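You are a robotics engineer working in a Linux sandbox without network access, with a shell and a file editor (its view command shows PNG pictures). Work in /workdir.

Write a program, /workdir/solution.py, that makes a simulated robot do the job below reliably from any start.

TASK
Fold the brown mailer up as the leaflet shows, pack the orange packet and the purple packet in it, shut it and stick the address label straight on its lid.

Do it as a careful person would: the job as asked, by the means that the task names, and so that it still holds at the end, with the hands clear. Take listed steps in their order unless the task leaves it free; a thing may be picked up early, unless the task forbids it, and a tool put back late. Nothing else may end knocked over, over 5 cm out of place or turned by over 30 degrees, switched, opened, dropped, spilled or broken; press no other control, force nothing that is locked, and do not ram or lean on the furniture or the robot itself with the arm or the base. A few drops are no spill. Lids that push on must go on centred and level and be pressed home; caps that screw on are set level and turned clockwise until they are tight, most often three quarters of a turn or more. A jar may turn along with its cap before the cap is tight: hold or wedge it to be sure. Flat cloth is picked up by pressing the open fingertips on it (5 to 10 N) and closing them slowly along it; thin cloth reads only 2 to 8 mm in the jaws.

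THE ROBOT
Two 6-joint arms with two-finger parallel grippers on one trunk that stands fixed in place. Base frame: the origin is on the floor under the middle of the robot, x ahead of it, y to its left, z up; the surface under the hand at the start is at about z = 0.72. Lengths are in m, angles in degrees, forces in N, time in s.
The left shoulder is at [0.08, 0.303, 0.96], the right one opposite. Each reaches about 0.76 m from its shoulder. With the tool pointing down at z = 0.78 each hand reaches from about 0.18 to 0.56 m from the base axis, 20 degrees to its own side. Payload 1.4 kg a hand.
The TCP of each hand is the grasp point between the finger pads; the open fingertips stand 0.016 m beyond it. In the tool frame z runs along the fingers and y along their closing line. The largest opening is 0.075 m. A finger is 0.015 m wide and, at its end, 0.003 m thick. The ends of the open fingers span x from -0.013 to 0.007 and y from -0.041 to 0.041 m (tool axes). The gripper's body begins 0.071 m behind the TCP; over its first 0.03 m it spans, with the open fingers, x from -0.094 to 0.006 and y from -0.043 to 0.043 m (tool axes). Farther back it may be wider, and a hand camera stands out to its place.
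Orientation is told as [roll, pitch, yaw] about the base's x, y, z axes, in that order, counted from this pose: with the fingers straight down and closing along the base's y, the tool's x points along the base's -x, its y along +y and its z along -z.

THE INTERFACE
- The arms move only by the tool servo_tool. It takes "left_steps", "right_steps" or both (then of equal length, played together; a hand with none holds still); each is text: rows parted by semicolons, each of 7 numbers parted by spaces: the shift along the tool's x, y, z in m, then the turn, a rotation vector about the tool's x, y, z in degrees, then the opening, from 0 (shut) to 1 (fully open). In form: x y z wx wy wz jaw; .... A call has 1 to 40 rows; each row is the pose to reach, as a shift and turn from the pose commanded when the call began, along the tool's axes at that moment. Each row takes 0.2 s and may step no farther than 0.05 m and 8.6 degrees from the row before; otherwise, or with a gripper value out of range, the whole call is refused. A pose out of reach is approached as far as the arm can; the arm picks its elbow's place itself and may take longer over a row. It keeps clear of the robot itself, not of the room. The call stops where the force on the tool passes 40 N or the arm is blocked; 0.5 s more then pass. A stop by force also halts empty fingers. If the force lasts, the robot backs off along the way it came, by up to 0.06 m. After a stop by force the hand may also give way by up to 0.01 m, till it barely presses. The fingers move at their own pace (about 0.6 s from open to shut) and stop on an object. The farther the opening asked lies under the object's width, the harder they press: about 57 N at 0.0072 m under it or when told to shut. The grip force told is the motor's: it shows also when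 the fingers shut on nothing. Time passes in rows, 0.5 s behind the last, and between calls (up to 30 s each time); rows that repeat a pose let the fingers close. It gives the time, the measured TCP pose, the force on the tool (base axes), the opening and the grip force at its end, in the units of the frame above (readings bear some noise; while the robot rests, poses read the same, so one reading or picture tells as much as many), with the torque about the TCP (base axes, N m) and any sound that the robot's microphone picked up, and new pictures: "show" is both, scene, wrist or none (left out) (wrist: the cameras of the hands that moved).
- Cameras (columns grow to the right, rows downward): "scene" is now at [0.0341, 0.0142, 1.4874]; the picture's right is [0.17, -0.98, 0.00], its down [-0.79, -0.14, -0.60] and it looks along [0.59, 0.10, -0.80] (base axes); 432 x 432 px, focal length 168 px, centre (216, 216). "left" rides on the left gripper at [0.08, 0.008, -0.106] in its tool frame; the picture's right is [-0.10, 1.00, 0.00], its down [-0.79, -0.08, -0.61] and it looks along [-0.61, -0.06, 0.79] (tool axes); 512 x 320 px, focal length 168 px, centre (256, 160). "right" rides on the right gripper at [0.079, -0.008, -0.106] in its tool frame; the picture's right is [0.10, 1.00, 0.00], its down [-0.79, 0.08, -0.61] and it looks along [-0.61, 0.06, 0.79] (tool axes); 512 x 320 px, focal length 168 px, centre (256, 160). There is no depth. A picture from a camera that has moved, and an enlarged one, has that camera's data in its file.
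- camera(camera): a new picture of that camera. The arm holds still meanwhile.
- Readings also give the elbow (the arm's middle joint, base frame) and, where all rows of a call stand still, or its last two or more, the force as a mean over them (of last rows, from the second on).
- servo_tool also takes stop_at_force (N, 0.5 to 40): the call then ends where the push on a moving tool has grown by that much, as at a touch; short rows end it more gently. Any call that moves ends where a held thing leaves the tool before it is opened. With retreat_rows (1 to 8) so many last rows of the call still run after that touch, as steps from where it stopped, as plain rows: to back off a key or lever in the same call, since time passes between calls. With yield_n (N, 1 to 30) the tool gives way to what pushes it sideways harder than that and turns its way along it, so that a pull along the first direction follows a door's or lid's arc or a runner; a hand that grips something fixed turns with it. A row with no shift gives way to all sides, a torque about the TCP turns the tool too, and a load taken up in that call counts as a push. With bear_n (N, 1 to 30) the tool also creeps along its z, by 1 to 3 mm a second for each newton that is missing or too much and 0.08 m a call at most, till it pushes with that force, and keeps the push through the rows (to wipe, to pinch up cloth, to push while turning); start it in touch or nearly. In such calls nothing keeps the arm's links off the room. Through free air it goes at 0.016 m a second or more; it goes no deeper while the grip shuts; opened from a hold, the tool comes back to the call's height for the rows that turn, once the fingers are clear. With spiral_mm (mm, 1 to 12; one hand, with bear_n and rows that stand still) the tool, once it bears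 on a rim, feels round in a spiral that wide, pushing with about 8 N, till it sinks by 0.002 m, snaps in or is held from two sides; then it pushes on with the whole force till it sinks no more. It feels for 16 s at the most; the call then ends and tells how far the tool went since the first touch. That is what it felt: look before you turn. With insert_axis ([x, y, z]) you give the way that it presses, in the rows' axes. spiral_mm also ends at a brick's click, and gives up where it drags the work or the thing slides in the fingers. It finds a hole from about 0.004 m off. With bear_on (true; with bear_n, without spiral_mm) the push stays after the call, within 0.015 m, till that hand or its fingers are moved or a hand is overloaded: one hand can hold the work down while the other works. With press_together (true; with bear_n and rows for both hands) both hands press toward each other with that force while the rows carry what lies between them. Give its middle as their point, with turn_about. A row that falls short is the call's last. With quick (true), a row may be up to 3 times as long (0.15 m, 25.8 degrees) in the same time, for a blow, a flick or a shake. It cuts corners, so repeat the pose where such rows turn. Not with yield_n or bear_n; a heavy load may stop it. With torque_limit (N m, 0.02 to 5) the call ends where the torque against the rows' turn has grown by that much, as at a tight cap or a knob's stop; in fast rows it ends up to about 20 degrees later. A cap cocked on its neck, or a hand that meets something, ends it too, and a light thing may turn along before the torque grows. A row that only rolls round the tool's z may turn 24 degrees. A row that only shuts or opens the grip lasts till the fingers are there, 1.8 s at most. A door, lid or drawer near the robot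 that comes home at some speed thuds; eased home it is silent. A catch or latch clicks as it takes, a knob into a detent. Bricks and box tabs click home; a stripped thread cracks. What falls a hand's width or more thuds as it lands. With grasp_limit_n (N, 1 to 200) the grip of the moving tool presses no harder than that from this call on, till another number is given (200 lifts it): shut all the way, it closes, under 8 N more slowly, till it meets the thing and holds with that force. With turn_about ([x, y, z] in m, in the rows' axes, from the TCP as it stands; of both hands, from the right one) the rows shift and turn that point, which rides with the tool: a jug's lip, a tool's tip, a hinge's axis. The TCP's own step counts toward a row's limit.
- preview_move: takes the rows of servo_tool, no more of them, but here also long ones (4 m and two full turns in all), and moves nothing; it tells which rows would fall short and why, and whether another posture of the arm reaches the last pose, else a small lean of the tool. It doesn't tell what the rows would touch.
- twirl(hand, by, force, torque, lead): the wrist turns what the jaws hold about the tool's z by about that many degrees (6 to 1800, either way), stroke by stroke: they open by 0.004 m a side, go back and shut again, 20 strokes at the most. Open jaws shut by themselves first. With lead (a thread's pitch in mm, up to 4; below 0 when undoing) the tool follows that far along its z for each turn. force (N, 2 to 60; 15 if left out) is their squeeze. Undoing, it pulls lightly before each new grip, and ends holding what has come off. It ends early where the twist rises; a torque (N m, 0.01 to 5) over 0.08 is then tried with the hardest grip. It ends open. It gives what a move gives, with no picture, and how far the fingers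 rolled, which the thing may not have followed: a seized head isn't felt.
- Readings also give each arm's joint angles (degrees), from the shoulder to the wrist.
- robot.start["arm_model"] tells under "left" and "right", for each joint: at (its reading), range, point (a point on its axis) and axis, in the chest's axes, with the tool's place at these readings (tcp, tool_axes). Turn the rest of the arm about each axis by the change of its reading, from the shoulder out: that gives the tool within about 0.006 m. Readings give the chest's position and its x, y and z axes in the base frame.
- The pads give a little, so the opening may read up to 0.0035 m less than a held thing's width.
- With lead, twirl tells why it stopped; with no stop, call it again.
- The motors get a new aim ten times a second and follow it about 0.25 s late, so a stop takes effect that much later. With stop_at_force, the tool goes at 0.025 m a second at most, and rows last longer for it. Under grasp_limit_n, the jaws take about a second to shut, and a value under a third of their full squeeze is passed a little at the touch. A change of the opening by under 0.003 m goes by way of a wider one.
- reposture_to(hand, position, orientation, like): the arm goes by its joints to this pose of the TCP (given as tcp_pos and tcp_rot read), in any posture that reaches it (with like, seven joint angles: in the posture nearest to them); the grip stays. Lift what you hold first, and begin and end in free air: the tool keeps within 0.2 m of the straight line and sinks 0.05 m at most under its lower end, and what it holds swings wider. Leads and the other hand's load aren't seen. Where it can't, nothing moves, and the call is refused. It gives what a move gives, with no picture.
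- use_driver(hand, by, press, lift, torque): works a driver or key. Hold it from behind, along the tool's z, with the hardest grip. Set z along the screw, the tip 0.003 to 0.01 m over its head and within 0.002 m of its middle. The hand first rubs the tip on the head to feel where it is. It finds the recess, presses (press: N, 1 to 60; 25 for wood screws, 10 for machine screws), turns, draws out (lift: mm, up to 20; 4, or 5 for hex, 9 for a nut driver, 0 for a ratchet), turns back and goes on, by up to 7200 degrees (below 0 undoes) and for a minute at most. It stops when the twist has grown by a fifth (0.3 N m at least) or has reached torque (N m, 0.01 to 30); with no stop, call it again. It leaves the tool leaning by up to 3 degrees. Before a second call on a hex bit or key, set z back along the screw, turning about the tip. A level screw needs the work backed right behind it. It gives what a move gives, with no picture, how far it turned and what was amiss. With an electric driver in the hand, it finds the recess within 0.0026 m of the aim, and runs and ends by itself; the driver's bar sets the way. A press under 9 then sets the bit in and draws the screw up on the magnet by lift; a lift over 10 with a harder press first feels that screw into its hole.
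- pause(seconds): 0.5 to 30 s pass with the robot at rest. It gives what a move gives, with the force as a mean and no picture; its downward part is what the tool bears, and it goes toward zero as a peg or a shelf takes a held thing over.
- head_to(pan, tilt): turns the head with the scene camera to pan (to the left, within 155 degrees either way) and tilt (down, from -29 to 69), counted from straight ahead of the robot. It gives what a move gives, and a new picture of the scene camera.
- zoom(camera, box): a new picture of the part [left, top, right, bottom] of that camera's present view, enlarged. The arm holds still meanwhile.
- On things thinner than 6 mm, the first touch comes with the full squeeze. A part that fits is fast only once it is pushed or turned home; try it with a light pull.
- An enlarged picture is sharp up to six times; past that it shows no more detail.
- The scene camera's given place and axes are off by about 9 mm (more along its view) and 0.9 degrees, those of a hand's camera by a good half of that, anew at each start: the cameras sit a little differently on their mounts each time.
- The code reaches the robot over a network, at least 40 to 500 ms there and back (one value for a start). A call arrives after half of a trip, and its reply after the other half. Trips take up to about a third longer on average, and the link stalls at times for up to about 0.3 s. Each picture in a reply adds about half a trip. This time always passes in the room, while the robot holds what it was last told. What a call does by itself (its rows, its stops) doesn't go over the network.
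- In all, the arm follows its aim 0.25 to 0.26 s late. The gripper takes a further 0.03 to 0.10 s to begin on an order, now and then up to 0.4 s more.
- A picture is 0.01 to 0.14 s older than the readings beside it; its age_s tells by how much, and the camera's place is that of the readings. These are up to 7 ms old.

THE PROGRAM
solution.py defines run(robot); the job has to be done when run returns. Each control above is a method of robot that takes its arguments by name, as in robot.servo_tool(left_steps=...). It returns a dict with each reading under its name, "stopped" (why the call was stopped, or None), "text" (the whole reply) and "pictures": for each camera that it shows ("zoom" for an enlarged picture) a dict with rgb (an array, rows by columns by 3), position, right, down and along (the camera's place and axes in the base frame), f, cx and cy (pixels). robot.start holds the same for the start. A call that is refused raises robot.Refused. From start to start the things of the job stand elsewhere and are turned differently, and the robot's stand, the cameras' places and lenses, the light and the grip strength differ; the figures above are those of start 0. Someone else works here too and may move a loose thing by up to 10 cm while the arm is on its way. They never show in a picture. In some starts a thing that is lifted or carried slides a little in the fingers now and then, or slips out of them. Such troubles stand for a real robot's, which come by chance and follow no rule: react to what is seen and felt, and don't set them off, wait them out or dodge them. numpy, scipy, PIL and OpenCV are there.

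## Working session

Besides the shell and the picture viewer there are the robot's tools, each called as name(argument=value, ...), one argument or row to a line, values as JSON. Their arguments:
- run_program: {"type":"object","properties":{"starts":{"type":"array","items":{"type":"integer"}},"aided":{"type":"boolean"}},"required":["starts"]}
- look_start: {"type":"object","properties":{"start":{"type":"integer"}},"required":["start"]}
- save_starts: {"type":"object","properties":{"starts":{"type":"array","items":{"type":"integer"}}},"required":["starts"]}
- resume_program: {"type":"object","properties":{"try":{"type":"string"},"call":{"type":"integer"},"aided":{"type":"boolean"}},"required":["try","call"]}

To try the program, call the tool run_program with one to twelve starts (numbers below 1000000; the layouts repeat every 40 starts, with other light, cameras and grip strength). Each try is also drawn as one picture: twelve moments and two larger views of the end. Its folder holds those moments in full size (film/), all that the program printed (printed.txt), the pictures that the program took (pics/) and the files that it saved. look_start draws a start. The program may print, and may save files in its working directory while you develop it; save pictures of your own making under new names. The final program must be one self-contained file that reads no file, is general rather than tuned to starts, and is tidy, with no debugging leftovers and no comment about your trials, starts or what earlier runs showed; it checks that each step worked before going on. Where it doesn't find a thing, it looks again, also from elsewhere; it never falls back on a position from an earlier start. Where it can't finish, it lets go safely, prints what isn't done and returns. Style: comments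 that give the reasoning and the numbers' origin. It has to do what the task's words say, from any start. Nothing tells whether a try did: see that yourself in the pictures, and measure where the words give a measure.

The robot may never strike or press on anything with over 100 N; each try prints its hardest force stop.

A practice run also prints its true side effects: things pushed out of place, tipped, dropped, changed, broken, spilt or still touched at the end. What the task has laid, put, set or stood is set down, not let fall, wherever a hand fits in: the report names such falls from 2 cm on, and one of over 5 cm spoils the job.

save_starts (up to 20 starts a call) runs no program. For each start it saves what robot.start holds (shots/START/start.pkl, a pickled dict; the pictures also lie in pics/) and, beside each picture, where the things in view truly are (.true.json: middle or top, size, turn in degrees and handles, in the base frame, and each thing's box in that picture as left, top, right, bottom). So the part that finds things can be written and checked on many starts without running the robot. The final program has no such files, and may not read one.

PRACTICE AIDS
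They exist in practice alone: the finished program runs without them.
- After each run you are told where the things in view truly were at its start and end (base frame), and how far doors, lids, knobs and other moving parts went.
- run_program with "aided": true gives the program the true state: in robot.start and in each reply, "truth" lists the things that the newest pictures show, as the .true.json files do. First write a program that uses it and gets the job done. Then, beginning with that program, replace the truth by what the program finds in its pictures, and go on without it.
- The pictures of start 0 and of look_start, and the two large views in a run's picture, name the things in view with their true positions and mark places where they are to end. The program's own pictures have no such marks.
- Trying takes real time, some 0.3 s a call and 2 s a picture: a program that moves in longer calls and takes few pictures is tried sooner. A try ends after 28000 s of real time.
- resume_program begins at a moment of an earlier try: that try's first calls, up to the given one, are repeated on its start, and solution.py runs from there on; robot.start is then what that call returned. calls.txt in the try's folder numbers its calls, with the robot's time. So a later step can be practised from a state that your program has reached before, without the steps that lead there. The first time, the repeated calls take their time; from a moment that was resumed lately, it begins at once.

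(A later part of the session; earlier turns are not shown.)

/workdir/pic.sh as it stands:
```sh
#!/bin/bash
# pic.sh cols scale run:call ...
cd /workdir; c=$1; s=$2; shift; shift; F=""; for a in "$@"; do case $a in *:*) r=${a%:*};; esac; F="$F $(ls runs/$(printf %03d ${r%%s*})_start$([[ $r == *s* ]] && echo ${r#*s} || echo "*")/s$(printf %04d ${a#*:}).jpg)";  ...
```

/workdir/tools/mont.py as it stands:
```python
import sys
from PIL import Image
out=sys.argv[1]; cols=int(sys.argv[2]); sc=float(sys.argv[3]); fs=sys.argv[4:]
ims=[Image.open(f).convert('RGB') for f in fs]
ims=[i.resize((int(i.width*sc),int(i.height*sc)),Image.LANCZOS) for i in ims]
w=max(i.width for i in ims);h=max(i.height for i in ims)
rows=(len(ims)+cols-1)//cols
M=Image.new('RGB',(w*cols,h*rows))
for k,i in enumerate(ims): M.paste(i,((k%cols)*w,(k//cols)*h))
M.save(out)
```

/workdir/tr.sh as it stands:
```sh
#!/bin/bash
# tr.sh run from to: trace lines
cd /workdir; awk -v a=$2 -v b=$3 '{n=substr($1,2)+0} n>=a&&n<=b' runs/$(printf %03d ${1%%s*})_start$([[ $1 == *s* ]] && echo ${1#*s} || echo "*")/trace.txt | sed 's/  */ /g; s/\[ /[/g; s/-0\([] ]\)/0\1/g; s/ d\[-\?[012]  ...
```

```bash
cd /workdir && cat src/60_calibrate.py src/65_things.py src/70_bench.py src/71_placing.py
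```

```text
# ------------------------------------------------------------- calibration

def calibration_views(hand, blank):
    """Poses over the blank that differ enough in roll and lean to tell the joints' errors apart."""
    toward = blank @ (0, 50, 0) - arm_base(hand)
    ahead = atan2(toward[1], toward[0])
    reach = min(np.hypot(*toward[:2]) - 20, 410)
    spot = arm_base(hand) * (1, 1, 0) + (reach * cos(ahead), reach * sin(ahead), TABLE_Z + 110)
    return [hand_at(spot, ahead + SIDE[hand] * roll, lean, ahead + SIDE[hand] * side)
            for roll, lean, side in ((50, 0, 0), (0, 25, 180), (-55, 0, 0), (-10, 25, -110), (20, 25, 110))]


def calibrate(rig, blank):
    """Find the joints' and hand cameras' errors, with the flat blank as the target."""
    views, shifts = [], {}
    for hand, arm in rig.arms.items():
        pictures, guess = [], blank
        for pose in calibration_views(hand, blank):
            rig.move(40, rest=1, **{hand: (pose, FULL_OPENING)})
            picture = rig.hand_picture(hand)
            pictures.append(picture)
            seen, fitting = camera_from_edges(picture, guess.inverse() @ picture.pose)
            if fitting > 150:
                guess = picture.pose @ seen.inverse()
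                views.append((hand, inverse(hand, rig.read(hand)), seen))
        shifts[hand] = camera_shift_from_fingers(pictures, arm.mount)
        rig.park(hand)

    def unpack(v):
        arms = {hand: (part[:6], Pose(rig.arms[hand].mount.p + part[6:9], turn(part[9:]) @ rig.arms[hand].mount.R))
                for hand, part in zip(HANDS, v[3:].reshape(2, 12))}
        return on_table(*(v[:3] + (*blank.p[:2], blank.yaw))), arms

    def misses(v):
        target, arms = unpack(v)
        out = []
        for hand, q, seen in views:
            miss = (target @ seen).inverse() @ forward(hand, q + arms[hand][0]) @ arms[hand][1]
            out += [miss.p, turn_vector(miss.R) / 0.25]
        for hand, part in zip(HANDS, v[3:].reshape(2, 12)):
            # The fingers fix where the tips lie in the camera's frame, best across its view.
            tips = arms[hand][1].inverse().p - rig.arms[hand].mount.shifted(shifts[hand]).inverse().p
            out += [part[:6] / 1.5, part[9:] / 0.4, tips / (0.3, 0.3, 1.0)]
        return np.concatenate(out)

    fit = least_squares(misses, np.zeros(27), loss="soft_l1", f_scale=2)
    blank, arms = unpack(fit.x)
    for hand, arm in rig.arms.items():
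        arm.offsets, arm.mount = arms[hand]
    return blank


def see_blank(rig):
    """The flat blank's pose by the scene camera's given place, and that camera's pose in the blank's frame."""
    for attempt in attempts(4, "the flat mailer is not to be seen"):
        rig.aim_head(pan=(0, 0, 20, -20)[attempt])
        picture = rig.table_picture()
        blank = search_blank(picture, picture.card)
        picture = rig.close_up(blank @ np.insert(BLANK_SHAPE, 2, 0, 1), 40)
        seen, fitting = camera_from_edges(picture, blank.inverse() @ picture.pose)
        if fitting > 200:
            found = picture.pose @ seen.inverse()
            return on_table(*picture.on_level(picture.project(found.p), TABLE_Z)[:2], found.yaw), seen


def find_bearings(rig):
    """Bring arms and cameras into one frame; returns the blank's pose in it."""
    rig.park(*HANDS)
    blank, seen = see_blank(rig)
    for _ in attempts(3, "the mailer does not lie still"):
        calibrated, earlier = calibrate(rig, blank), blank
        blank, seen = see_blank(rig)
        if np.linalg.norm(blank.p - earlier.p) < 9 and abs(wrap(blank.yaw - earlier.yaw)) < 5:
            rig.head = calibrated @ seen
            return calibrated


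# ------------------------------------------------------ what is on the table

PACKET = np.array([92.0, 48, 16])
PACKET_SHAPE, LABEL_SHAPE = rectangle(-46, 46, -24, 24), rectangle(-30, 30, -35, 35)
PACKET_TINTS = {"orange": np.array([0.53, 0.88]), "purple": np.array([0.28, -0.55])}
FEEDER_HEIGHT = 75.0


def coloured(picture, colour, full=0.45):
    """1 from the share `full` of the packet's tint on; print and glare can pale it that much."""
    tint = PACKET_TINTS[colour]
    return np.clip(picture.tint @ tint / (tint @ tint) / full, 0, 1)


def white(picture):
    """Near 1 for the brightest colourless things in view."""
    blue = picture.smooth[..., 2]
    plain = (np.linalg.norm(picture.tint, axis=-1) < 0.14) | (blue > 235)
    return plain * np.clip(3 * blue / np.percentile(blue, 99.5) - 1.4, 0, 1)


def find(rig, what, likeness, outline, heights, near, side):
    """The pose of a flat oblong thing. It stands out by 0.9 or more; parts of the leaflet do by up to 0.65."""
    def likeliest(picture, middle=WORK_MIDDLE, reach=WORK_REACH):
        return match_outline(picture, likeness(picture), outline, heights, middle, reach, 4, range(0, 180, 12))[0]

    def places():
        """Where it was last seen, its half of the table, each part of the table, and what the hands' cameras show."""
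        if near is not None:
            yield near, "scene"
        yield likeliest(rig.close_up((WORK_MIDDLE[0] + 40, 260 * side, TABLE_Z), 360)), "scene"
        rig.park(*HANDS)
        for y, x in product(side * np.array((140, 400, -140, -400)), (330, 610)):
            yield likeliest(rig.close_up((x, y, TABLE_Z), 230), (x, y), (150, 150)), "scene"
        for hand in HANDS:
            yield likeliest(rig.hand_picture(hand)), hand

    best = 0.68, None
    for place, camera in places():
        picture = rig.close_up(place @ (0, 0, heights[-1]), 140, camera)
        pose, contrast = match_outline(picture, likeness(picture), outline, heights, place.p, (15, 15), 0.7,
                                       place.yaw + np.arange(-15, 16))
        best = max(best, (contrast, pose), key=lambda found: found[0])
        if contrast > 0.8:
            break
    if best[1] is None:
        raise Failed(f"the {what} is not to be seen")
    return best[1]


def find_packet(rig, colour, near=None):
    return find(rig, colour + " packet", lambda picture: coloured(picture, colour), PACKET_SHAPE, (0, PACKET[2]), near, 1)


def find_label(rig, near=None):
    """The label on its feeder, which gives it out toward the robot."""
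    label = find(rig, "label", white, LABEL_SHAPE, (FEEDER_HEIGHT,), near, -1)
    return on_table(*label.p[:2], wrap(label.yaw + 90, 180) - 90)


class Table:
    """A map of the table in cells of 5 mm; rows follow y and columns x."""

    CELL = 5
    x, y = np.meshgrid(np.arange(60, 900, CELL), np.arange(-620, 620, CELL))

    def __init__(self, picture, loose):
        """`loose` holds the outlines of the job's own things; all else that is not mat has to stay as it is."""
        mat = picture.from_above(picture.card, on_table(0, 0, 0), self.x[0], self.y[:, 0]) < -0.3
        mat = cv2.morphologyEx(mat.astype(np.uint8), cv2.MORPH_OPEN, np.ones((3, 3)))
        rows = mat.any(1) & (abs(self.y[:, 0]) < 380)
        self.edge = np.percentile(self.x[0, mat[rows].argmax(1)], 25) - self.CELL / 2
        taken = (mat == 0) & (self.x > self.edge + 10) & (self.area(loose, 20) == 0)
        taken = cv2.morphologyEx(taken.astype(np.float32), cv2.MORPH_OPEN, np.ones((3, 3)))
        self.taken = np.maximum(taken, self.x < 140)        # the robot's stand

    def area(self, outlines, margin=0, origin=None, shape=None):
        origin = (self.x[0, 0], self.y[0, 0]) if origin is None else origin
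        cells = np.zeros(shape or self.x.shape, np.float32)
        for outline in outlines:
            cv2.fillPoly(cells, [np.rint((outline - origin) / self.CELL).astype(np.int32)], 1)
        return cv2.dilate(cells, cv2.getStructuringElement(cv2.MORPH_ELLIPSE, (2 * margin // self.CELL + 1,) * 2))

    def overlap(self, cells, outlines, margin=0):
        """For each place of the outlines' origin, how many square mm of `cells` they cover."""
        kernel = self.area(outlines, margin, np.full(2, -70 * self.CELL), (141, 141))
        return cv2.filter2D(cells.astype(np.float32), -1, kernel, borderType=cv2.BORDER_REPLICATE) * self.CELL ** 2

    def distance(self, point):
        return np.hypot(self.x - point[0], self.y - point[1])

    def cheapest(self, cost):
        return np.array([self.x.flat[cost.argmin()], self.y.flat[cost.argmin()], TABLE_Z])

    def card_on_mat(self, picture):
        """picture.card without the table's wooden rim and whatever else looks like card beside the mat."""
        pixels = np.moveaxis(np.indices(picture.card.shape)[::-1], 0, -1)
        cells = (picture.on_level(pixels, TABLE_Z)[..., :2] - (self.x[0, 0], self.y[0, 0])) / self.CELL
        beside = np.maximum(cv2.dilate(self.taken, np.ones((3, 3))), self.x < self.edge + 7)
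        return np.where(sample(beside, cells) > 0.5, np.minimum(picture.card, 0), picture.card)


def outline_at(pose, outline):
    return outline @ pose.R[:2, :2].T + pose.p[:2]


# --------------------------------------------------------------- the bench

def stance(heading, out=0.0, back=0.0):
    """A hand's axes over the mailer: see hand_at; it leans `out` toward +x and `back` toward +y."""
    return hand_at((0, 0, 0), heading, np.hypot(out, back), atan2(back, out)).R


def placed(point, axes, spot=(0, 0, 0)):
    """The hand pose with these axes that brings `spot`, in the tips' frame, to `point`."""
    return Pose(point - axes @ spot, axes)


def flank(side, depth):
    """A spot on the outer face of a shut finger, which is 3.3 mm thick and tapers by 1 in 5."""
    return np.array([0, side * (3.3 + 0.2 * depth), -depth])


def front_edge(depth):
    return np.array([6.0, 0, -depth])


# How far, in degrees, a crease may be from where it is believed to be: lying flat or locked,
# lifted with its parent but never bent, bent earlier, and just worked on.
FIRM, FRESH, LOOSE, UNKNOWN = 0.3, 3, 5, 30
ASIDE = Pose((170, -35, 120), stance(135, 30, -12))     # where a hand waits, out of the camera's way


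class Bench:
    """The mailer as last seen, and moves in its frame. These are written for the right hand and
    the right side of the mailer, and mirrored for the left."""

    def __init__(self, rig):
        self.rig = rig
        self.box = self.home = self.table = self.packets = None
        self.angles = dict.fromkeys(FOLDS, 0.0)
        self.beliefs = dict.fromkeys(FOLDS, (0.0, FIRM))
        self.ways_out = {}

    def side(self, hand):
        """The angles of the middle panels and of those on this hand's side, by kind."""
        return {kind: self.angles[panel_name(kind, hand)] for kind in CREASES}

    def look(self, hand="right", bent=None, camera="scene"):
        """Measure the mailer's place and angles; `bent` tells where the last step should have left creases."""
        for free in set(HANDS) - set(self.ways_out):
            self.rig.get_in_step(free)
        bent = {panel_name(kind, hand): angle for kind, angle in (bent or {}).items()}
        lifted = set(bent)
        for name in FOLDS:
            if PARENT[name] in lifted:
                lifted.add(name)
                # Ears and wings may get bent by the way; the long creases of the lid do not.
                if self.beliefs[name] == (0.0, FIRM) and name not in ("lid", "tuck"):
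                    self.beliefs[name] = 0.0, FRESH
        self.beliefs |= {name: (angle, UNKNOWN) for name, angle in bent.items()}
        shape, misfit = self.fit(camera, self.box, bent, 40)
        if misfit > 0.02 and camera == "scene":
            # The mailer may have been moved out of the picture, and a wide one tells where to.
            shape, misfit = min((shape, misfit), self.fit(camera, self.fit(camera, self.box, bent, 160)[0].box, bent, 40),
                                key=lambda fitted: fitted[1])
            if misfit > 0.1:
                raise Failed("the mailer does not look as it should")
        if shape.box.p[0] < self.table.edge:
            raise Failed("the mailer is no longer on the table")
        self.angles = shape.angles
        if camera == "scene":
            self.box = shape.box
        self.beliefs |= {name: (shape.angles[name], LOOSE) for name in FOLDS if self.beliefs[name][1] > FRESH}
        return self.side(hand)

    def fit(self, camera, box, bent, margin):
        place = [*box.p[:2], box.yaw]
        expected, spread = np.array([(value, 10) for value in place] + list(self.beliefs.values())).T
        likely, before = (np.array(place + list(angles.values())) for angles in (self.angles | bent, self.angles))
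        picture = self.rig.close_up(np.vstack([Shape(likely).rim(), Shape(before).rim()]), margin, camera)
        fit = Fit(picture, self.table.card_on_mat(picture), expected, spread)
        state = fit.solve(likely, before)
        return Shape(state), fit.misfit(state)

    @staticmethod
    def mirrored(hand, pose):
        flip = -SIDE[hand]
        return Pose(pose.p * (flip, 1, 1), np.diag([flip, 1, 1]) @ pose.R @ np.diag([1, flip, 1]))

    def tip(self, hand):
        return self.mirrored(hand, self.box.inverse() @ self.rig.tip(hand))

    def waypoint(self, hand, pose, opening=0.0, force=(0, 0, 0)):
        force = self.box.R @ (np.array(force) * (-SIDE[hand], 1, 1))
        return pushing(hand, self.box @ self.mirrored(hand, pose), force), opening

    def go(self, paths, step=25.0, **options):
        """`paths` gives each hand's waypoints: a pose (fingers shut), or (pose, opening[, force])."""
        return self.rig.move(step, **options, **{
            hand: [self.waypoint(hand, *(point if isinstance(point, tuple) else (point,))) for point in path]
            for hand, path in paths.items()})

    def has_moved(self):
        """Measure the mailer's place alone."""
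        before, beliefs = self.box, self.beliefs
        self.beliefs = {name: (angle, FIRM) for name, angle in self.angles.items()}
        self.look()
        self.beliefs = beliefs
        return not is_at(self.box, before, 6)

    def lock(self, hand, angles):
        for kind, angle in angles.items():
            self.angles[panel_name(kind, hand)], self.beliefs[panel_name(kind, hand)] = angle, (angle, FIRM)

    def let_go(self, hand):
        if hand in self.ways_out:
            self.go({hand: [(self.tip(hand).shifted(3 * Z), self.rig.arms[hand].opening), *self.ways_out.pop(hand)]})
            self.rig.get_in_step(hand)

    def follow(self, hand, path, most=5.0):
        """Go through (pose, opening, force) waypoints one by one. Where the tips lag, because the
        card resists more than `force`, lean on harder, by up to `most` N."""
        axes, extra = self.box.R * (-SIDE[hand], 1, 1), np.zeros(3)
        for pose, opening, force in path:
            for _ in range(3):
                self.go({hand: [(pose, opening, force + extra)]}, 10)
                lag = pose.p - self.tip(hand).p
                # The added 1 mm per N keeps the stiff direction, along the hand, from taking all the force.
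                extra += np.linalg.solve(axes.T @ give(hand, self.rig.tip(hand)) @ axes + np.eye(3), lag)
                extra *= min(1, most / (np.linalg.norm(extra) + 1e-9))
                if np.linalg.norm(lag) < 4:
                    break


# ------------------------------------------------- laying the mailer ready
# All folds are within reach of both arms only when the front wall faces the robot, and the
# floor's middle is 360 to 400 mm ahead of it.

BLANK_MIDDLE = np.array([0, 45.0, 0])
NEAREST = 315                       # with the mailer any nearer, a hand at its front would meet the robot's chest
# Around the mailer, the hands and their cameras come lower than a packet and than the feeder here:
LOW_ROOM = both_halves([(160, -150), (160, -65), (222, -65), (222, 150), (150, 230), (80, 268)])
HIGH_ROOM = both_halves([(265, -150), (295, -110), (295, 45), (268, 135), (238, 200), (150, 240), (60, 278)])


def nearer_hand(y):
    return "left" if y > 0 else "right"


def work_place(table, packets):
    """Where the blank is best folded."""
    # The finger that lifts the front wall must come down either well on the table or well off it.
    ahead = max(382, table.edge + 125) if table.edge < 275 else np.clip(382, table.edge + 62, table.edge + 88)
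    turned = Pose(R=rz(-90))
    on_packets = table.overlap(table.area([outline_at(packet, PACKET_SHAPE) for packet in packets]), [outline_at(turned, LOW_ROOM)])
    cost = (0.1 * table.overlap(table.taken, [outline_at(turned, HIGH_ROOM)]) + 6 * (on_packets > 50) + 0.001 * on_packets
            + ((table.x - ahead) / 3) ** 2 + ((table.y - 30) / 22) ** 2 + 1e4 * (table.x < NEAREST))
    x, y, _ = table.cheapest(cost)
    # The nearer hand does the work on the front and back walls; its end of the mailer is turned toward it.
    return on_table(x, y, -90 + SIDE[nearer_hand(y)] * np.interp(x, (320, 370), (0, 5)))


def sweep(yaw, by):
    """The outlines of the blank as it turns about its middle."""
    return [outline_at(Pose(R=rz(yaw + part)), BLANK_SHAPE - BLANK_MIDDLE[:2]) for part in np.linspace(0, by, 25)]


def turning_place(table, blank, home, packets):
    """Where the blank's middle has room for the turn that is left, and that turn."""
    short, options = wrap(home.yaw - blank.yaw), []
    for by in (short, short - 360 * np.sign(short))[:1 + (abs(short) > 140)]:
        outlines = sweep(blank.yaw, by)
        cost = (0.3 * table.overlap(table.taken, outlines, 15) + 0.006 * table.overlap(table.x < table.edge, outlines)
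                + 0.05 * table.overlap(table.area([outline_at(packet, PACKET_SHAPE) for packet in packets]), outlines, 10)
                + 0.5 * table.distance(blank @ BLANK_MIDDLE) + 0.4 * table.distance(home @ BLANK_MIDDLE) + abs(by))
        options.append((cost.min(), by, table.cheapest(cost)))
    return min(options)[:0:-1]


def pressing_at(hand, point):
    """A hand that presses on a point of the table; far out it leans toward its shoulder."""
    way = point - arm_base(hand)
    ahead, far = atan2(way[1], way[0]), np.interp(np.hypot(*way[:2]), (370, 600), (0, 1))
    return hand_at(point, ahead + SIDE[hand] * 70 * far, 36 * far, ahead + 180)


def drag(rig, paths, press=8.0):
    """Press with shut fingertips, and take what lies under them along each hand's path. The tips
    grip it with a friction of 1, the table with 0.4. They go 20 mm at a time, and after each such
    stage the aim is set anew by how high they lie and how far they trail."""
    rig.move(30, **{hand: [(path[0].shifted(z * Z), 0) for z in (90, 12)] for hand, path in paths.items()})
    rig.move(5, **{hand: path[0].shifted(-4 * Z) for hand, path in paths.items()})
    # The tips creep ahead of what is under them, so they go a little farther than it has to.
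    paths = {hand: path + [path[-1].shifted(unit(path[-1].p - path[-2].p + 1e-9) * min(8, np.linalg.norm(path[-1].p - path[0].p) / 4))]
             for hand, path in paths.items()}
    corners = [{hand: (pose, 0) for hand, pose in zip(paths, poses)} for poses in zip(*paths.values())]
    stages = [stage for start, end in zip(corners, corners[1:]) for stage in steps_between(start, end, 20, 90)]
    extra, ways = {hand: np.zeros(3) for hand in paths}, {}
    stages += stages[-1:] * 2
    for before, stage in zip(corners[:1] + stages, stages):
        goals = {hand: Pose((*pose.p[:2], rig.tip(hand).p[2]), pose.R) for hand, (pose, _) in stage.items()}
        if stage is not before:
            ways = {hand: stage[hand][0].p - before[hand][0].p for hand in paths}
        rig.move(8, **{hand: pushing(hand, goal, extra[hand] + press * (0.4 * ways[hand] / (np.linalg.norm(ways[hand]) + 1) - Z))
                       for hand, goal in goals.items()})
        for hand, goal in goals.items():
            extra[hand] += 0.1 * (goal.p - rig.tip(hand).p) * (1, 1, 0)
            extra[hand] *= min(1, 6 / (np.linalg.norm(extra[hand]) + 1e-9))
    rig.move(15, **{hand: [pushing(hand, rig.tip(hand), -press * Z), rig.tip(hand).shifted(2 * Z),
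                           rig.tip(hand).shifted(90 * Z)] for hand in paths})


def stroke_on_blank(table, blank, middle, by):
    """Both hands' paths that bring the flat blank as far toward `middle` and the turn `by` as one hold allows."""
    start = blank @ Pose(BLANK_MIDDLE)
    poses = [start.toward(Pose(middle, rz(blank.yaw + by)), share) @ Pose(-BLANK_MIDDLE) for share in np.linspace(0, 1, 9)]
    spots = [(0, 225), (0, 170), (0, -80), *both_halves([(165, 0), (115, 0), (100, -78), (100, 78), (92, 165)])]
    tracks = [np.array([pose @ (*spot, CARD) for pose in poses]) for spot in spots]
    options = []
    for left, right in permutations(tracks, 2):
        reach = np.array([np.linalg.norm((track - arm_base(hand))[:, :2], axis=1) for hand, track in zip(HANDS, (left, right))])
        room = np.min([left[:, 1] - right[:, 1] - 170, np.linalg.norm(left - right, axis=1) - 225, 570 - reach.max(0),
                       reach.min(0) - 220, np.minimum(left[:, 0], right[:, 0]) - max(table.edge + 20, 270)], 0)
        count = np.argmin(np.r_[room > 0, False])
        options.append((count, room[:count + 1].min(), left, right))
    count, _, *best = max(options, key=lambda option: option[:2])
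    return {hand: [pressing_at(hand, point) for point in track[:max(count, 3)]] for hand, track in zip(HANDS, best)}


def slide_packet(rig, packet, goal):
    """Draw a packet to `goal` under the fingertips, which reach farther than the jaws."""
    hand = min(HANDS, key=lambda hand: np.linalg.norm(packet.p - arm_base(hand)))
    # Pressed ahead of its middle, the packet would tip over its long edge.
    spot = packet @ (*unit(packet.R.T @ (goal - packet.p) + 1e-9)[:2] * (8, -7), PACKET[2] + 1)
    path = []
    for share in np.linspace(0, 1, 4):
        point = spot + share * (goal - packet.p)
        way = point - arm_base(hand)
        ahead, lean = atan2(way[1], way[0]), np.interp(np.hypot(*way[:2]), (400, 650), (0, 45))
        path.append(hand_at(point, ahead + SIDE[hand] * 80, lean, ahead + 180))
    drag(rig, {hand: path}, 5)
    rig.park(hand)


def clear_packets(rig, table, packets, needed):
    """Slide the packets out of the outlines `needed`, to the nearest free places within reach."""
    for _ in range(5):
        cells = {colour: table.area([outline_at(packet, PACKET_SHAPE)]) for colour, packet in packets.items()}
        in_way = [colour for colour in packets if (cells[colour] * table.area(needed)).sum() > 8]
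        if not in_way:
            return
        colour = max(in_way, key=lambda colour: abs(packets[colour].p[1]))
        packet, other = packets[colour], sum(cells.values()) - cells[colour]
        shape = [outline_at(Pose(R=packet.R), PACKET_SHAPE)]
        reach = np.minimum(*(table.distance(arm_base(hand)) for hand in HANDS))
        cost = (0.3 * table.overlap(table.taken + other + (table.x < table.edge), shape, 20)
                + 0.3 * table.overlap(table.area(needed), shape, 12) + table.distance(packet.p)
                + 2 * np.maximum(reach - 580, 0) + 2 * np.maximum(260 - reach, 0))
        slide_packet(rig, packet, table.cheapest(cost))
        packets |= {colour: find_packet(rig, colour) for colour in packets}


def is_at(box, home, within):
    return abs(box.p[0] - home.p[0]) < within and abs(box.p[1] - home.p[1]) < 1.5 * within and abs(wrap(box.yaw - home.yaw)) < 1 + within / 3


def lay_ready(bench):
    """Turn and slide the flat blank to where it is folded."""
    rig, table, packets = bench.rig, bench.table, bench.packets
    bench.home = home = work_place(table, packets.values())
    for attempt in attempts(16, "the mailer does not slide into place"):
        middle, by = turning_place(table, bench.box, home, packets.values())
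        clear_packets(rig, table, packets, [outline_at(home, LOW_ROOM), outline_at(bench.box, BLANK_SHAPE)])
        if is_at(bench.box, home, 6 + attempt / 2):
            return
        if abs(by) < 20:
            middle = home @ BLANK_MIDDLE
        elif np.linalg.norm(middle - bench.box @ BLANK_MIDDLE) > 35:
            by = 0
        paths = stroke_on_blank(table, bench.box, middle, np.clip(by, -70, 70))
        drag(rig, paths)
        rig.park(*HANDS)
        picture = rig.table_picture()
        bench.box = search_blank(picture, table.card_on_mat(picture))
        bench.look()
        packets |= {colour: find_packet(rig, colour, packet) for colour, packet in packets.items()}


def square_up(bench, within=10):
    """Slide the partly folded mailer back to its place, by its flat sides or by the tops of its side walls."""
    for attempt in range(3):
        if is_at(bench.box, bench.home, 12 if attempt else within):
            return
        paths = {}
        for hand in HANDS:
            bench.let_go(hand)
            spot = (Pose((79, -15, 57), stance(180, 22, -16)) if bench.side(hand)["outer"] > 80
                    else Pose((160, -8, CARD), stance(180, 4, -3)))
            paths[hand] = [bench.box.toward(bench.home, share) @ bench.mirrored(hand, spot) for share in (0, 0.5, 1)]
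        drag(bench.rig, paths)
        bench.box = bench.home
        bench.go({hand: [ASIDE] for hand in HANDS})
        bench.look()
```

```bash
cd /workdir && grep -h -i -E "leant|blocked" runs/14[3-9]_*/log.txt runs/150_*/log.txt /dev/null -H | cut -c1-200 | head -40; cat src/72_walls.py src/74_ears.py
```

```text
runs/143_start137/log.txt:   ! 268 turn_ear:17 the left forearm leant on something, up to 5 N
runs/143_start137/log.txt:   ! 269 turn_ear:18 the left forearm leant on something, up to 6 N
runs/143_start137/log.txt:   ! 455 hold_down:8 the left forearm leant on something, up to 9 N
runs/150_start257/log.txt:   ! 290 turn_ear:17 the left forearm leant on something, up to 15 N
runs/150_start257/log.txt:   ! 290 turn_ear:17 stopped in row 9 (left hand): the arm was blocked
runs/150_start257/log.txt:   ! 291 turn_ear:17 the left forearm leant on something, up to 8 N
# ------------------------------------------------------ front and back walls
# Card springs back: a crease keeps only a share of the bend that it was given. It is not
# springy at the end, though, and stays wherever it is left within 20 degrees under that set.

KEPT = 0.6                          # the share of its bend that a crease keeps...
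SETTING_S = 8                       # ...after it has been held bent for this long
OVERBEND = 88 / KEPT
OTHER = {"left": "right", "right": "left"}


def hold_down(bench, hand, pose, opening=0.0, way=None, blind=False, force=14):
    """Pin the mailer to the table with this hand alone. Look before that whether it is still there, and
    afterwards where it has slid to; `blind` leaves that out, as when the other hand has it in its jaws."""
    way = [(point, opening) for point in (ASIDE, *(way or [pose.shifted(85 * Z)]), pose.shifted(9 * Z))]
    for holder in HANDS:
        bench.let_go(holder)
    for _ in () if blind else attempts(4, "the mailer does not lie still"):
        square_up(bench, 15)
        bench.go({hand: way[:2]})
        if not bench.has_moved():
            break
        bench.rig.move(**{hand: bench.rig.aim(hand).shifted(60 * Z)})
    bench.go({hand: way[1:]})
    # The tips bear first, so that leaning on does not drag the mailer.
    bench.go({hand: [(pose.shifted(-2 * Z), opening, -push * Z) for push in (0, force)]}, 5)
    bench.ways_out[hand] = way[-2::-1]
    if not blind:
        bench.look()


def hold_floor(bench, hand):
    """Let this hand take over the holding, unless it holds the mailer already."""
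    if not (hand in bench.ways_out and bench.rig.arms[hand].in_step and is_at(bench.box, bench.home, 18)):
        hold_down(bench, hand, Pose((22, 13, CARD), stance(182, 34, -15)))


def pinch_up(bench, hand, tilt, force, lean):
    """Lift the flat front wall with one hand: one finger pins the floor behind the crease, the
    other closes on the wall's edge 65 mm away, and the hand rocks back on the first finger from
    `tilt` to `lean`. Returns the tilt and the force that suit the next pinch."""
    def rocked(angle, width):
        return placed((50, -42, CARD), stance(180, 8, angle), (0, -width / 2, 0))

    press, span, wide = -force * Z, 65, 74
    start, end = rocked(tilt, wide), rocked(lean / 2, span)
    bench.go({hand: [(start.shifted(z * Z), wide) for z in (30, 8)]})
    bench.go({hand: [(start.shifted(-2 * Z), wide), (start.shifted(-2 * Z), wide, press)]}, 5)
    bench.go({hand: [(rocked(tilt, span), span - 20, press)]}, rest=3, grasp_limit_n=14)
    width = bench.rig.width(hand)
    # The pinning finger slides unless the push still reads 15 N now; a folded arm gives less than it is told.
    missing = max(0, 18 - bench.rig.reply[hand + "_wrist_force"][2])
    # If the jaws shut too far, either the pinning finger bore too lightly or the other passed over the edge.
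    amiss = (width < span - 3) * (1 if bench.tip(hand).p[1] - width / 2 < -103 else -1.5)
    bench.go({hand: [(rocked(a, span - a / 10), span - 20, press) for a in np.linspace(tilt, lean, 6)[1:]]})
    bench.go({hand: [(end, span - 20, press), (end, wide), (end, wide), (rocked(lean / 3, wide).shifted(10 * Z), wide)]})
    bench.go({hand: [(start.shifted((60, 0, 60)), wide)]}, grasp_limit_n=200)
    return tilt + amiss * (missing < 3), min(force + missing, 24)


def press_over(bench, hand, on_wall, side, most):
    """Press the back (`side` 1) or front (-1) wall on to the angle `most`, which the tips' place tells.
    Its ears meet the flat side panels at 135 degrees and have to bend back, which takes 10 to 20 N."""
    force, outward = 3.0, 0.0
    while force < 22:
        _, y, z = bench.tip(hand).p
        angle = atan2(z - CARD / 2, side * y - 52.5) + 2
        if angle > most - 0.5:
            break
        normal, along = np.array([(0, -side * sin(angle), cos(angle)), (0, side * cos(angle), sin(angle))])
        # The tips creep along the card under any slanting push, so the push is steered against that.
        outward += 0.1 * (on_wall(angle).p - bench.tip(hand).p) @ along
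        force += np.clip((most - angle) / 4, 1.2, 2.5)
        bench.go({hand: [(on_wall(angle + 3), 0, force * normal + outward * along)]}, 8, rest=3)
    bench.rig.wait(SETTING_S)


def on_front_wall(angle):
    """The fingers' side against the wall's edge, or, once it leans in, their tips on its face."""
    depth = np.interp(angle, (35, 60, 105, 150), (18, 20, 13, 10))
    wall, axes = folded("front", {"front": angle}), stance(180, 28, np.interp(angle, (105, 150), (0, -8)))
    if angle < 102:
        return placed(wall @ (40, -107.2, 0), axes, flank(-1, depth))
    return placed(wall @ (40, depth - 107.2, 0), axes, flank(-1, 0) + (angle > 135) * front_edge(0))


def draw_front_wall_up(bench, hand, rest):
    """Low down, the wall's edge only rises by friction, with a finger that pushes hard on it. This
    is done beside the thumb notch, nearly in line with the holding hand, or the mailer would turn."""
    def on_edge(angle, clear=0.0):
        edge = folded("front", {"front": angle}) @ (24, -107.2 - clear, 0)
        return placed(edge, stance(180, 20, lean), flank(-1, min(depth + max(angle - 45, 0) / 2.5, 20)))

    # The finger leans under the edge as far as the robot's chest lets it.
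    lean, depth = np.interp(bench.box.p[0], (312, 370), (6, -11)), min(54.7 * sin(rest) - 4, 16)
    for _ in range(5):
        bench.go({hand: [on_edge(rest, 10).shifted(50 * Z)]})
        bench.rig.get_in_step(hand)
        bench.go({hand: [on_edge(rest, 10).shifted(z * Z) for z in (12, 6, 0)]})
        if bench.rig.arms[hand].in_step:
            break
        lean += 4
    bench.go({hand: [on_edge(rest)] + [(on_edge(a), 0, np.interp(a, (30, 88), (9, 5)) * Y)
                                       for a in (rest, *np.linspace(rest, 88, 8))]}, 7, rest=10)
    bench.go({hand: [on_edge(70), on_edge(45, 8), on_edge(45, 8).shifted(45 * Z), ASIDE]}, 20)


def push_front_wall(bench, hand, rest, most):
    start = on_front_wall(rest).shifted(-12 * Y)
    bench.go({hand: [start.shifted(50 * Z), start]})
    bench.go({hand: [(on_front_wall(a), 0, 3.5 * np.array((0, sin(max(a, 80)), cos(max(a, 80)))))
                     for a in np.arange(140, rest, -14)[::-1]]}, 8)
    press_over(bench, hand, on_front_wall, -1, most)
    end = on_front_wall(70)
    bench.go({hand: [on_front_wall(120), on_front_wall(95), end, end.shifted(50 * Z), ASIDE]}, 20)


def raise_front_wall(bench):
    hand, most, tilt, force, enough = nearer_hand(bench.home.p[1]), OVERBEND, -3, 14, 14
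    for attempt in attempts(16, "the front wall does not stay up"):
        rest = bench.angles["front"]
        if rest > 84.5 - (most - OVERBEND) / 5:
            break
        if rest < enough:
            bench.let_go(OTHER[hand])
            square_up(bench, 22)
            (tilt, force), enough = pinch_up(bench, hand, tilt, force, 33 if attempt else 26), 14
            bench.look(hand, {"front": 15})
            continue
        if OTHER[hand] not in bench.ways_out or not is_at(bench.box, bench.home, 24):
            hold_down(bench, OTHER[hand], Pose((46, 48, CARD), stance(180, 40, -1)), 64)
        if rest < 36:
            draw_front_wall_up(bench, hand, rest)
            bench.look(hand, {"front": 48})
            # If the finger has missed the edge, another pinch has to lift it higher.
            enough = 23
        else:
            push_front_wall(bench, hand, rest, most)
            most += np.clip((87 - bench.look(hand, {"front": 89})["front"]) / KEPT, 0, 5)
    bench.let_go(OTHER[hand])
    square_up(bench, 9)


def on_wing_edge(angle, depth, clear=0.0, sag=0.0):
    """The fingers at the wing's far edge, by which the lid and the back wall are lifted as one."""
    wing = folded("wing", {"back": angle, "lid": sag})
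    axes = stance(*blend(angle, {8: (70, -5, -30), 22: (75, 0, -42), 32: (78, 5, -42), 55: (80, 10, -30), 100: (85, 12, -5)}))
    if angle > 90:
        return placed(wing @ (86, 198 - depth, -clear), axes, front_edge(0))
    return placed(wing @ (86, 198 + clear, 0), axes, front_edge(depth))


def swing_back_wall(bench, hand, rest, overlap):
    """The edge rises by friction, so at first the fingers aim `overlap` into it: 4 mm make 1.5 N."""
    bench.go({hand: [on_wing_edge(rest + 12, 0, 20).shifted(60 * X), on_wing_edge(rest, 0, 15),
                     on_wing_edge(rest, 30, 12), on_wing_edge(rest, 30)]}, 15)
    # A crease resists the more the faster it is bent, and the lid's own crease bears over half of that.
    bench.go({hand: [(on_wing_edge(a, np.interp(a, (rest, 90), (30, 22)), np.interp(a, (25, 65), (-overlap, 0)), 7), 0, -1.5 * Y)
                     for a in np.linspace(rest, 137, 10)]}, 4)
    bench.rig.wait(SETTING_S)
    bench.go({hand: [*(on_wing_edge(a, 22) for a in (125, 110, 95, 80, 70)), on_wing_edge(70, 0).shifted(70 * X)]})


def on_back_wall(angle, force=0.0):
    axes = stance(*blend(angle, {65: (90, 48, 15), 90: (90, 45, 8), 130: (90, 25, -5)}))
    pose = placed(folded("back", {"back": angle}) @ (55, 97, 0), axes, front_edge(0))
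    return pose, 0, force * np.array((0, -sin(angle), cos(angle)))


def push_back_wall(bench, hand, rest, most):
    behind = on_back_wall(min(rest, 82) - 12)[0]
    way = [Pose((165, 40, 115), stance(100, 30, -10)), Pose(behind.p + (90, 16, 22), stance(90, 35, -5)),
           Pose(behind.p + (40, 12, 12), stance(90, 45, 5)), behind]
    bench.go({hand: way})
    bench.go({hand: [on_back_wall(a, 3) for a in np.arange(136, rest, -14)[::-1]]}, 8)
    press_over(bench, hand, lambda angle: on_back_wall(angle)[0], 1, most)
    bench.go({hand: [on_back_wall(a) for a in np.arange(most - 20, 80, -20)] + way[::-1] + [ASIDE]}, 15)


def hold_flat_side(bench, hand, blind=False):
    """The lid will swing over all of the floor, so the mailer is held from beside it, with fingers
    wide apart, or it would turn about them. The hand's camera passes over the lid's wing."""
    if hand not in bench.ways_out or not is_at(bench.box, bench.home, 30):
        hold_down(bench, hand, hand_at((160, -7, CARD), 17, 21, 17), 72, blind=blind, force=17)


def break_back_crease(bench):
    """No finger gets under the flat lid. So the back wall is pinned, and the floor is lifted
    by the front wall instead; once the floor is down again, the lid stands off the table."""
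    def gripping(lift, depth=25):
        front = bench.angles["front"] - min(lift / 3, 18)
        wall = crease("back", lift).inverse() @ folded("front", {"front": front})
        return Pose(wall @ (50, depth - 107.2, CARD / 2), wall.R @ rx(90) @ stance(180, 29, 0))

    hand = nearer_hand(bench.home.p[1])
    for attempt in attempts(4, "the back wall does not lift"):
        # If the crease has a bend already, the floor tips up by that much, and cannot be measured.
        rest = max(bench.angles["back"], 0)
        hold_down(bench, OTHER[hand], Pose((48, 76, CARD), stance(180, 32, -4)), blind=rest > 8)
        bench.go({hand: [(gripping(rest, depth), 36) for depth in (-25, 25)]})
        bench.go({hand: [gripping(rest)]}, rest=3)
        bench.go({hand: [(gripping(a), 0, 3 * np.array((0, sin(a), cos(a))))
                         for a in np.linspace(rest, 48 + rest / 4, 7)[1:]]}, 12, rest=22)
        bench.go({hand: [gripping(a) for a in (38, 28)]}, 15)
        bench.let_go(OTHER[hand])
        # The work so far has pushed the mailer away, maybe with its flap against something.
        bench.box = bench.box.shifted(np.clip(bench.home.p[0] - bench.box.p[0], -25, -3) * X)
        for lifts in ((24, 15), (8, 0)):
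            # If the wall has slipped out, the empty jaws must not come down on it.
            if bench.rig.width(hand) > 1:
                bench.go({hand: [gripping(a) for a in lifts]}, 12)
        # The lid outweighs the floor, which has to be held before it is let go.
        hold_flat_side(bench, OTHER[hand], blind=True)
        bench.go({hand: [(bench.tip(hand).shifted(z * Z), 30) for z in (0, 0, 50)] + [ASIDE]})
        if bench.look(hand, {"back": 28})["front"] < 75:
            push_front_wall(bench, hand, bench.angles["front"], OVERBEND)
            bench.look(hand, {"front": 89})
        if bench.angles["back"] > 19 - attempt:
            break


def raise_back_wall(bench):
    hand, most = nearer_hand(bench.home.p[1]), OVERBEND
    for attempt in attempts(8, "the back wall does not stay up"):
        rest = bench.angles["back"]
        if rest > 87 - attempt:
            break
        hold_flat_side(bench, OTHER[hand])
        if rest < 62:
            swing_back_wall(bench, hand, rest, (4, 8)[attempt % 2])
            # A lid that is too low gets pressed down rather than lifted.
            if bench.look(hand, {"back": 78})["back"] < (18, 26)[attempt % 2]:
                break_back_crease(bench)
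        else:
            push_back_wall(bench, hand, rest, most)
            most += np.clip((88 - bench.look(hand, {"back": 89})["back"]) / KEPT, 0, 4)
    bench.let_go(OTHER[hand])


# -------------------------------------------------------------------- ears

# Strokes that turn an ear in: the side from which the hand comes and to which it leaves, and by
# the ear's angle, the stance in which only the fingertips touch the card. The wing above the
# back ear is in the way, so that ear is pushed half way from behind it and then from in front.
EAR_STROKES = {
    "back ear": [((45, 0, 30), {-40: (90, 45, 10), 0: (90, 45, 10), 40: (88, 50, 5), 70: (82, 56, -8), 110: (80, 60, -16)}),
                 ((10, -20, 70), {30: (172, 34, -26), 90: (180, 42, -26), 154: (190, 42, -20)})],
    "front ear": [((10, 0, 70), {-40: (180, 20, -24), 0: (180, 20, -24), 45: (180, 38, -14), 90: (165, 44, -10),
                                 154: (145, 46, -4)})]}


def turn_ear(bench, hand, ear):
    """The tip pushes low on the ear; higher up it would tip the wall over instead."""
    side = 1 if ear == "back ear" else -1

    def on_ear(angle, force=0.0):
        along, inward = np.array([(cos(angle), -side * sin(angle), 0), (-sin(angle), -side * cos(angle), 0)])
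        height = np.interp(angle, (40, 75, 140), (8, 20, 15))
        return Pose((80, side * 52.5, height) + 36 * along - 5 * inward, stance(*blend(angle, stroke))), 0, force * inward

    def leaving(angle):
        pose = on_ear(angle)[0]
        return [pose, Pose(pose.p + away, pose.toward(ASIDE, 0.3).R)]

    for away, stroke in EAR_STROKES[ear]:
        first, last = min(stroke), max(stroke)
        if first < 0:
            first = min(first, int(bench.side(hand)[ear]) - 22)
        bench.go({hand: leaving(first)[::-1]})
        bench.go({hand: [on_ear(a, 3 if a < 60 else 2) for a in range(first + 25, last, 18)]}, 8)
        bench.follow(hand, [on_ear(last, 2)])
        bench.rig.wait(SETTING_S if last > 150 else 2)
        bench.go({hand: [on_ear(a * last) for a in (0.85, 0.7, 0.55)] + leaving(0.45 * last - 10)}, 15)


def turn_ears(bench, hand):
    for _ in attempts(4, f"the {hand} ears do not stay turned in"):
        ears = [ear for ear in EAR_STROKES if bench.side(hand)[ear] < 78]
        if not ears:
            break
        hold_floor(bench, OTHER[hand])
        for ear in ears:
            turn_ear(bench, hand, ear)
        bench.go({hand: [ASIDE]})
        bench.look(hand, dict.fromkeys(ears, 90))
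```

```bash
cd /workdir && ./tr.sh 150s257 286 294; ls runs/150_start257/film | head -20; ls runs/150_start257/s0[23]*.jpg | tr '\n' ' ' | sed 's#runs/150_start257/##g'; ./pic.sh 3 1 150s257:3 150s257:289 150s257:310
```

```text
#287 hold_floor:3 |r [22 12 13] e[0 -1 1] F[0 0 2]
#288 hold_floor:3 d[4 -3 -1] |r [25 9 -2] e[-28 26 26] F[7 -6 27]
#291 turn_ear:17 d[3 -2 -1] |l [106 84 11] e[1 4 3] F[2 2 2] H28
#292 turn_ear:18 d[3 -3 -1] B=77 Lbe=93 |l [83 17 17] e[2 2 -3] F[2 3 -2] H25
#293 turn_ear:19 d[3 -3 -1] Lbe=107 |l [73 18 17] e[2 1 -2] F[3 0 2] H26
00_0s.png
01_42s.png
02_77s.png
03_133s.png
04_192s.png
05_314s.png
06_452s.png
07_664s.png
08_779s.png
09_965s.png
10_1129s.png
11_1341s.png
s0212.jpg s0226.jpg s0228.jpg s0231.jpg s0237.jpg s0246.jpg s0259.jpg s0261.jpg s0264.jpg s0283.jpg s0286.jpg s0289.jpg s0310.jpg s0314.jpg s0317.jpg s0330.jpg s0337.jpg s0348.jpg s0360.jpg s0362.jpg s0365.jpg s0378.jpg s0395.jpg 
```

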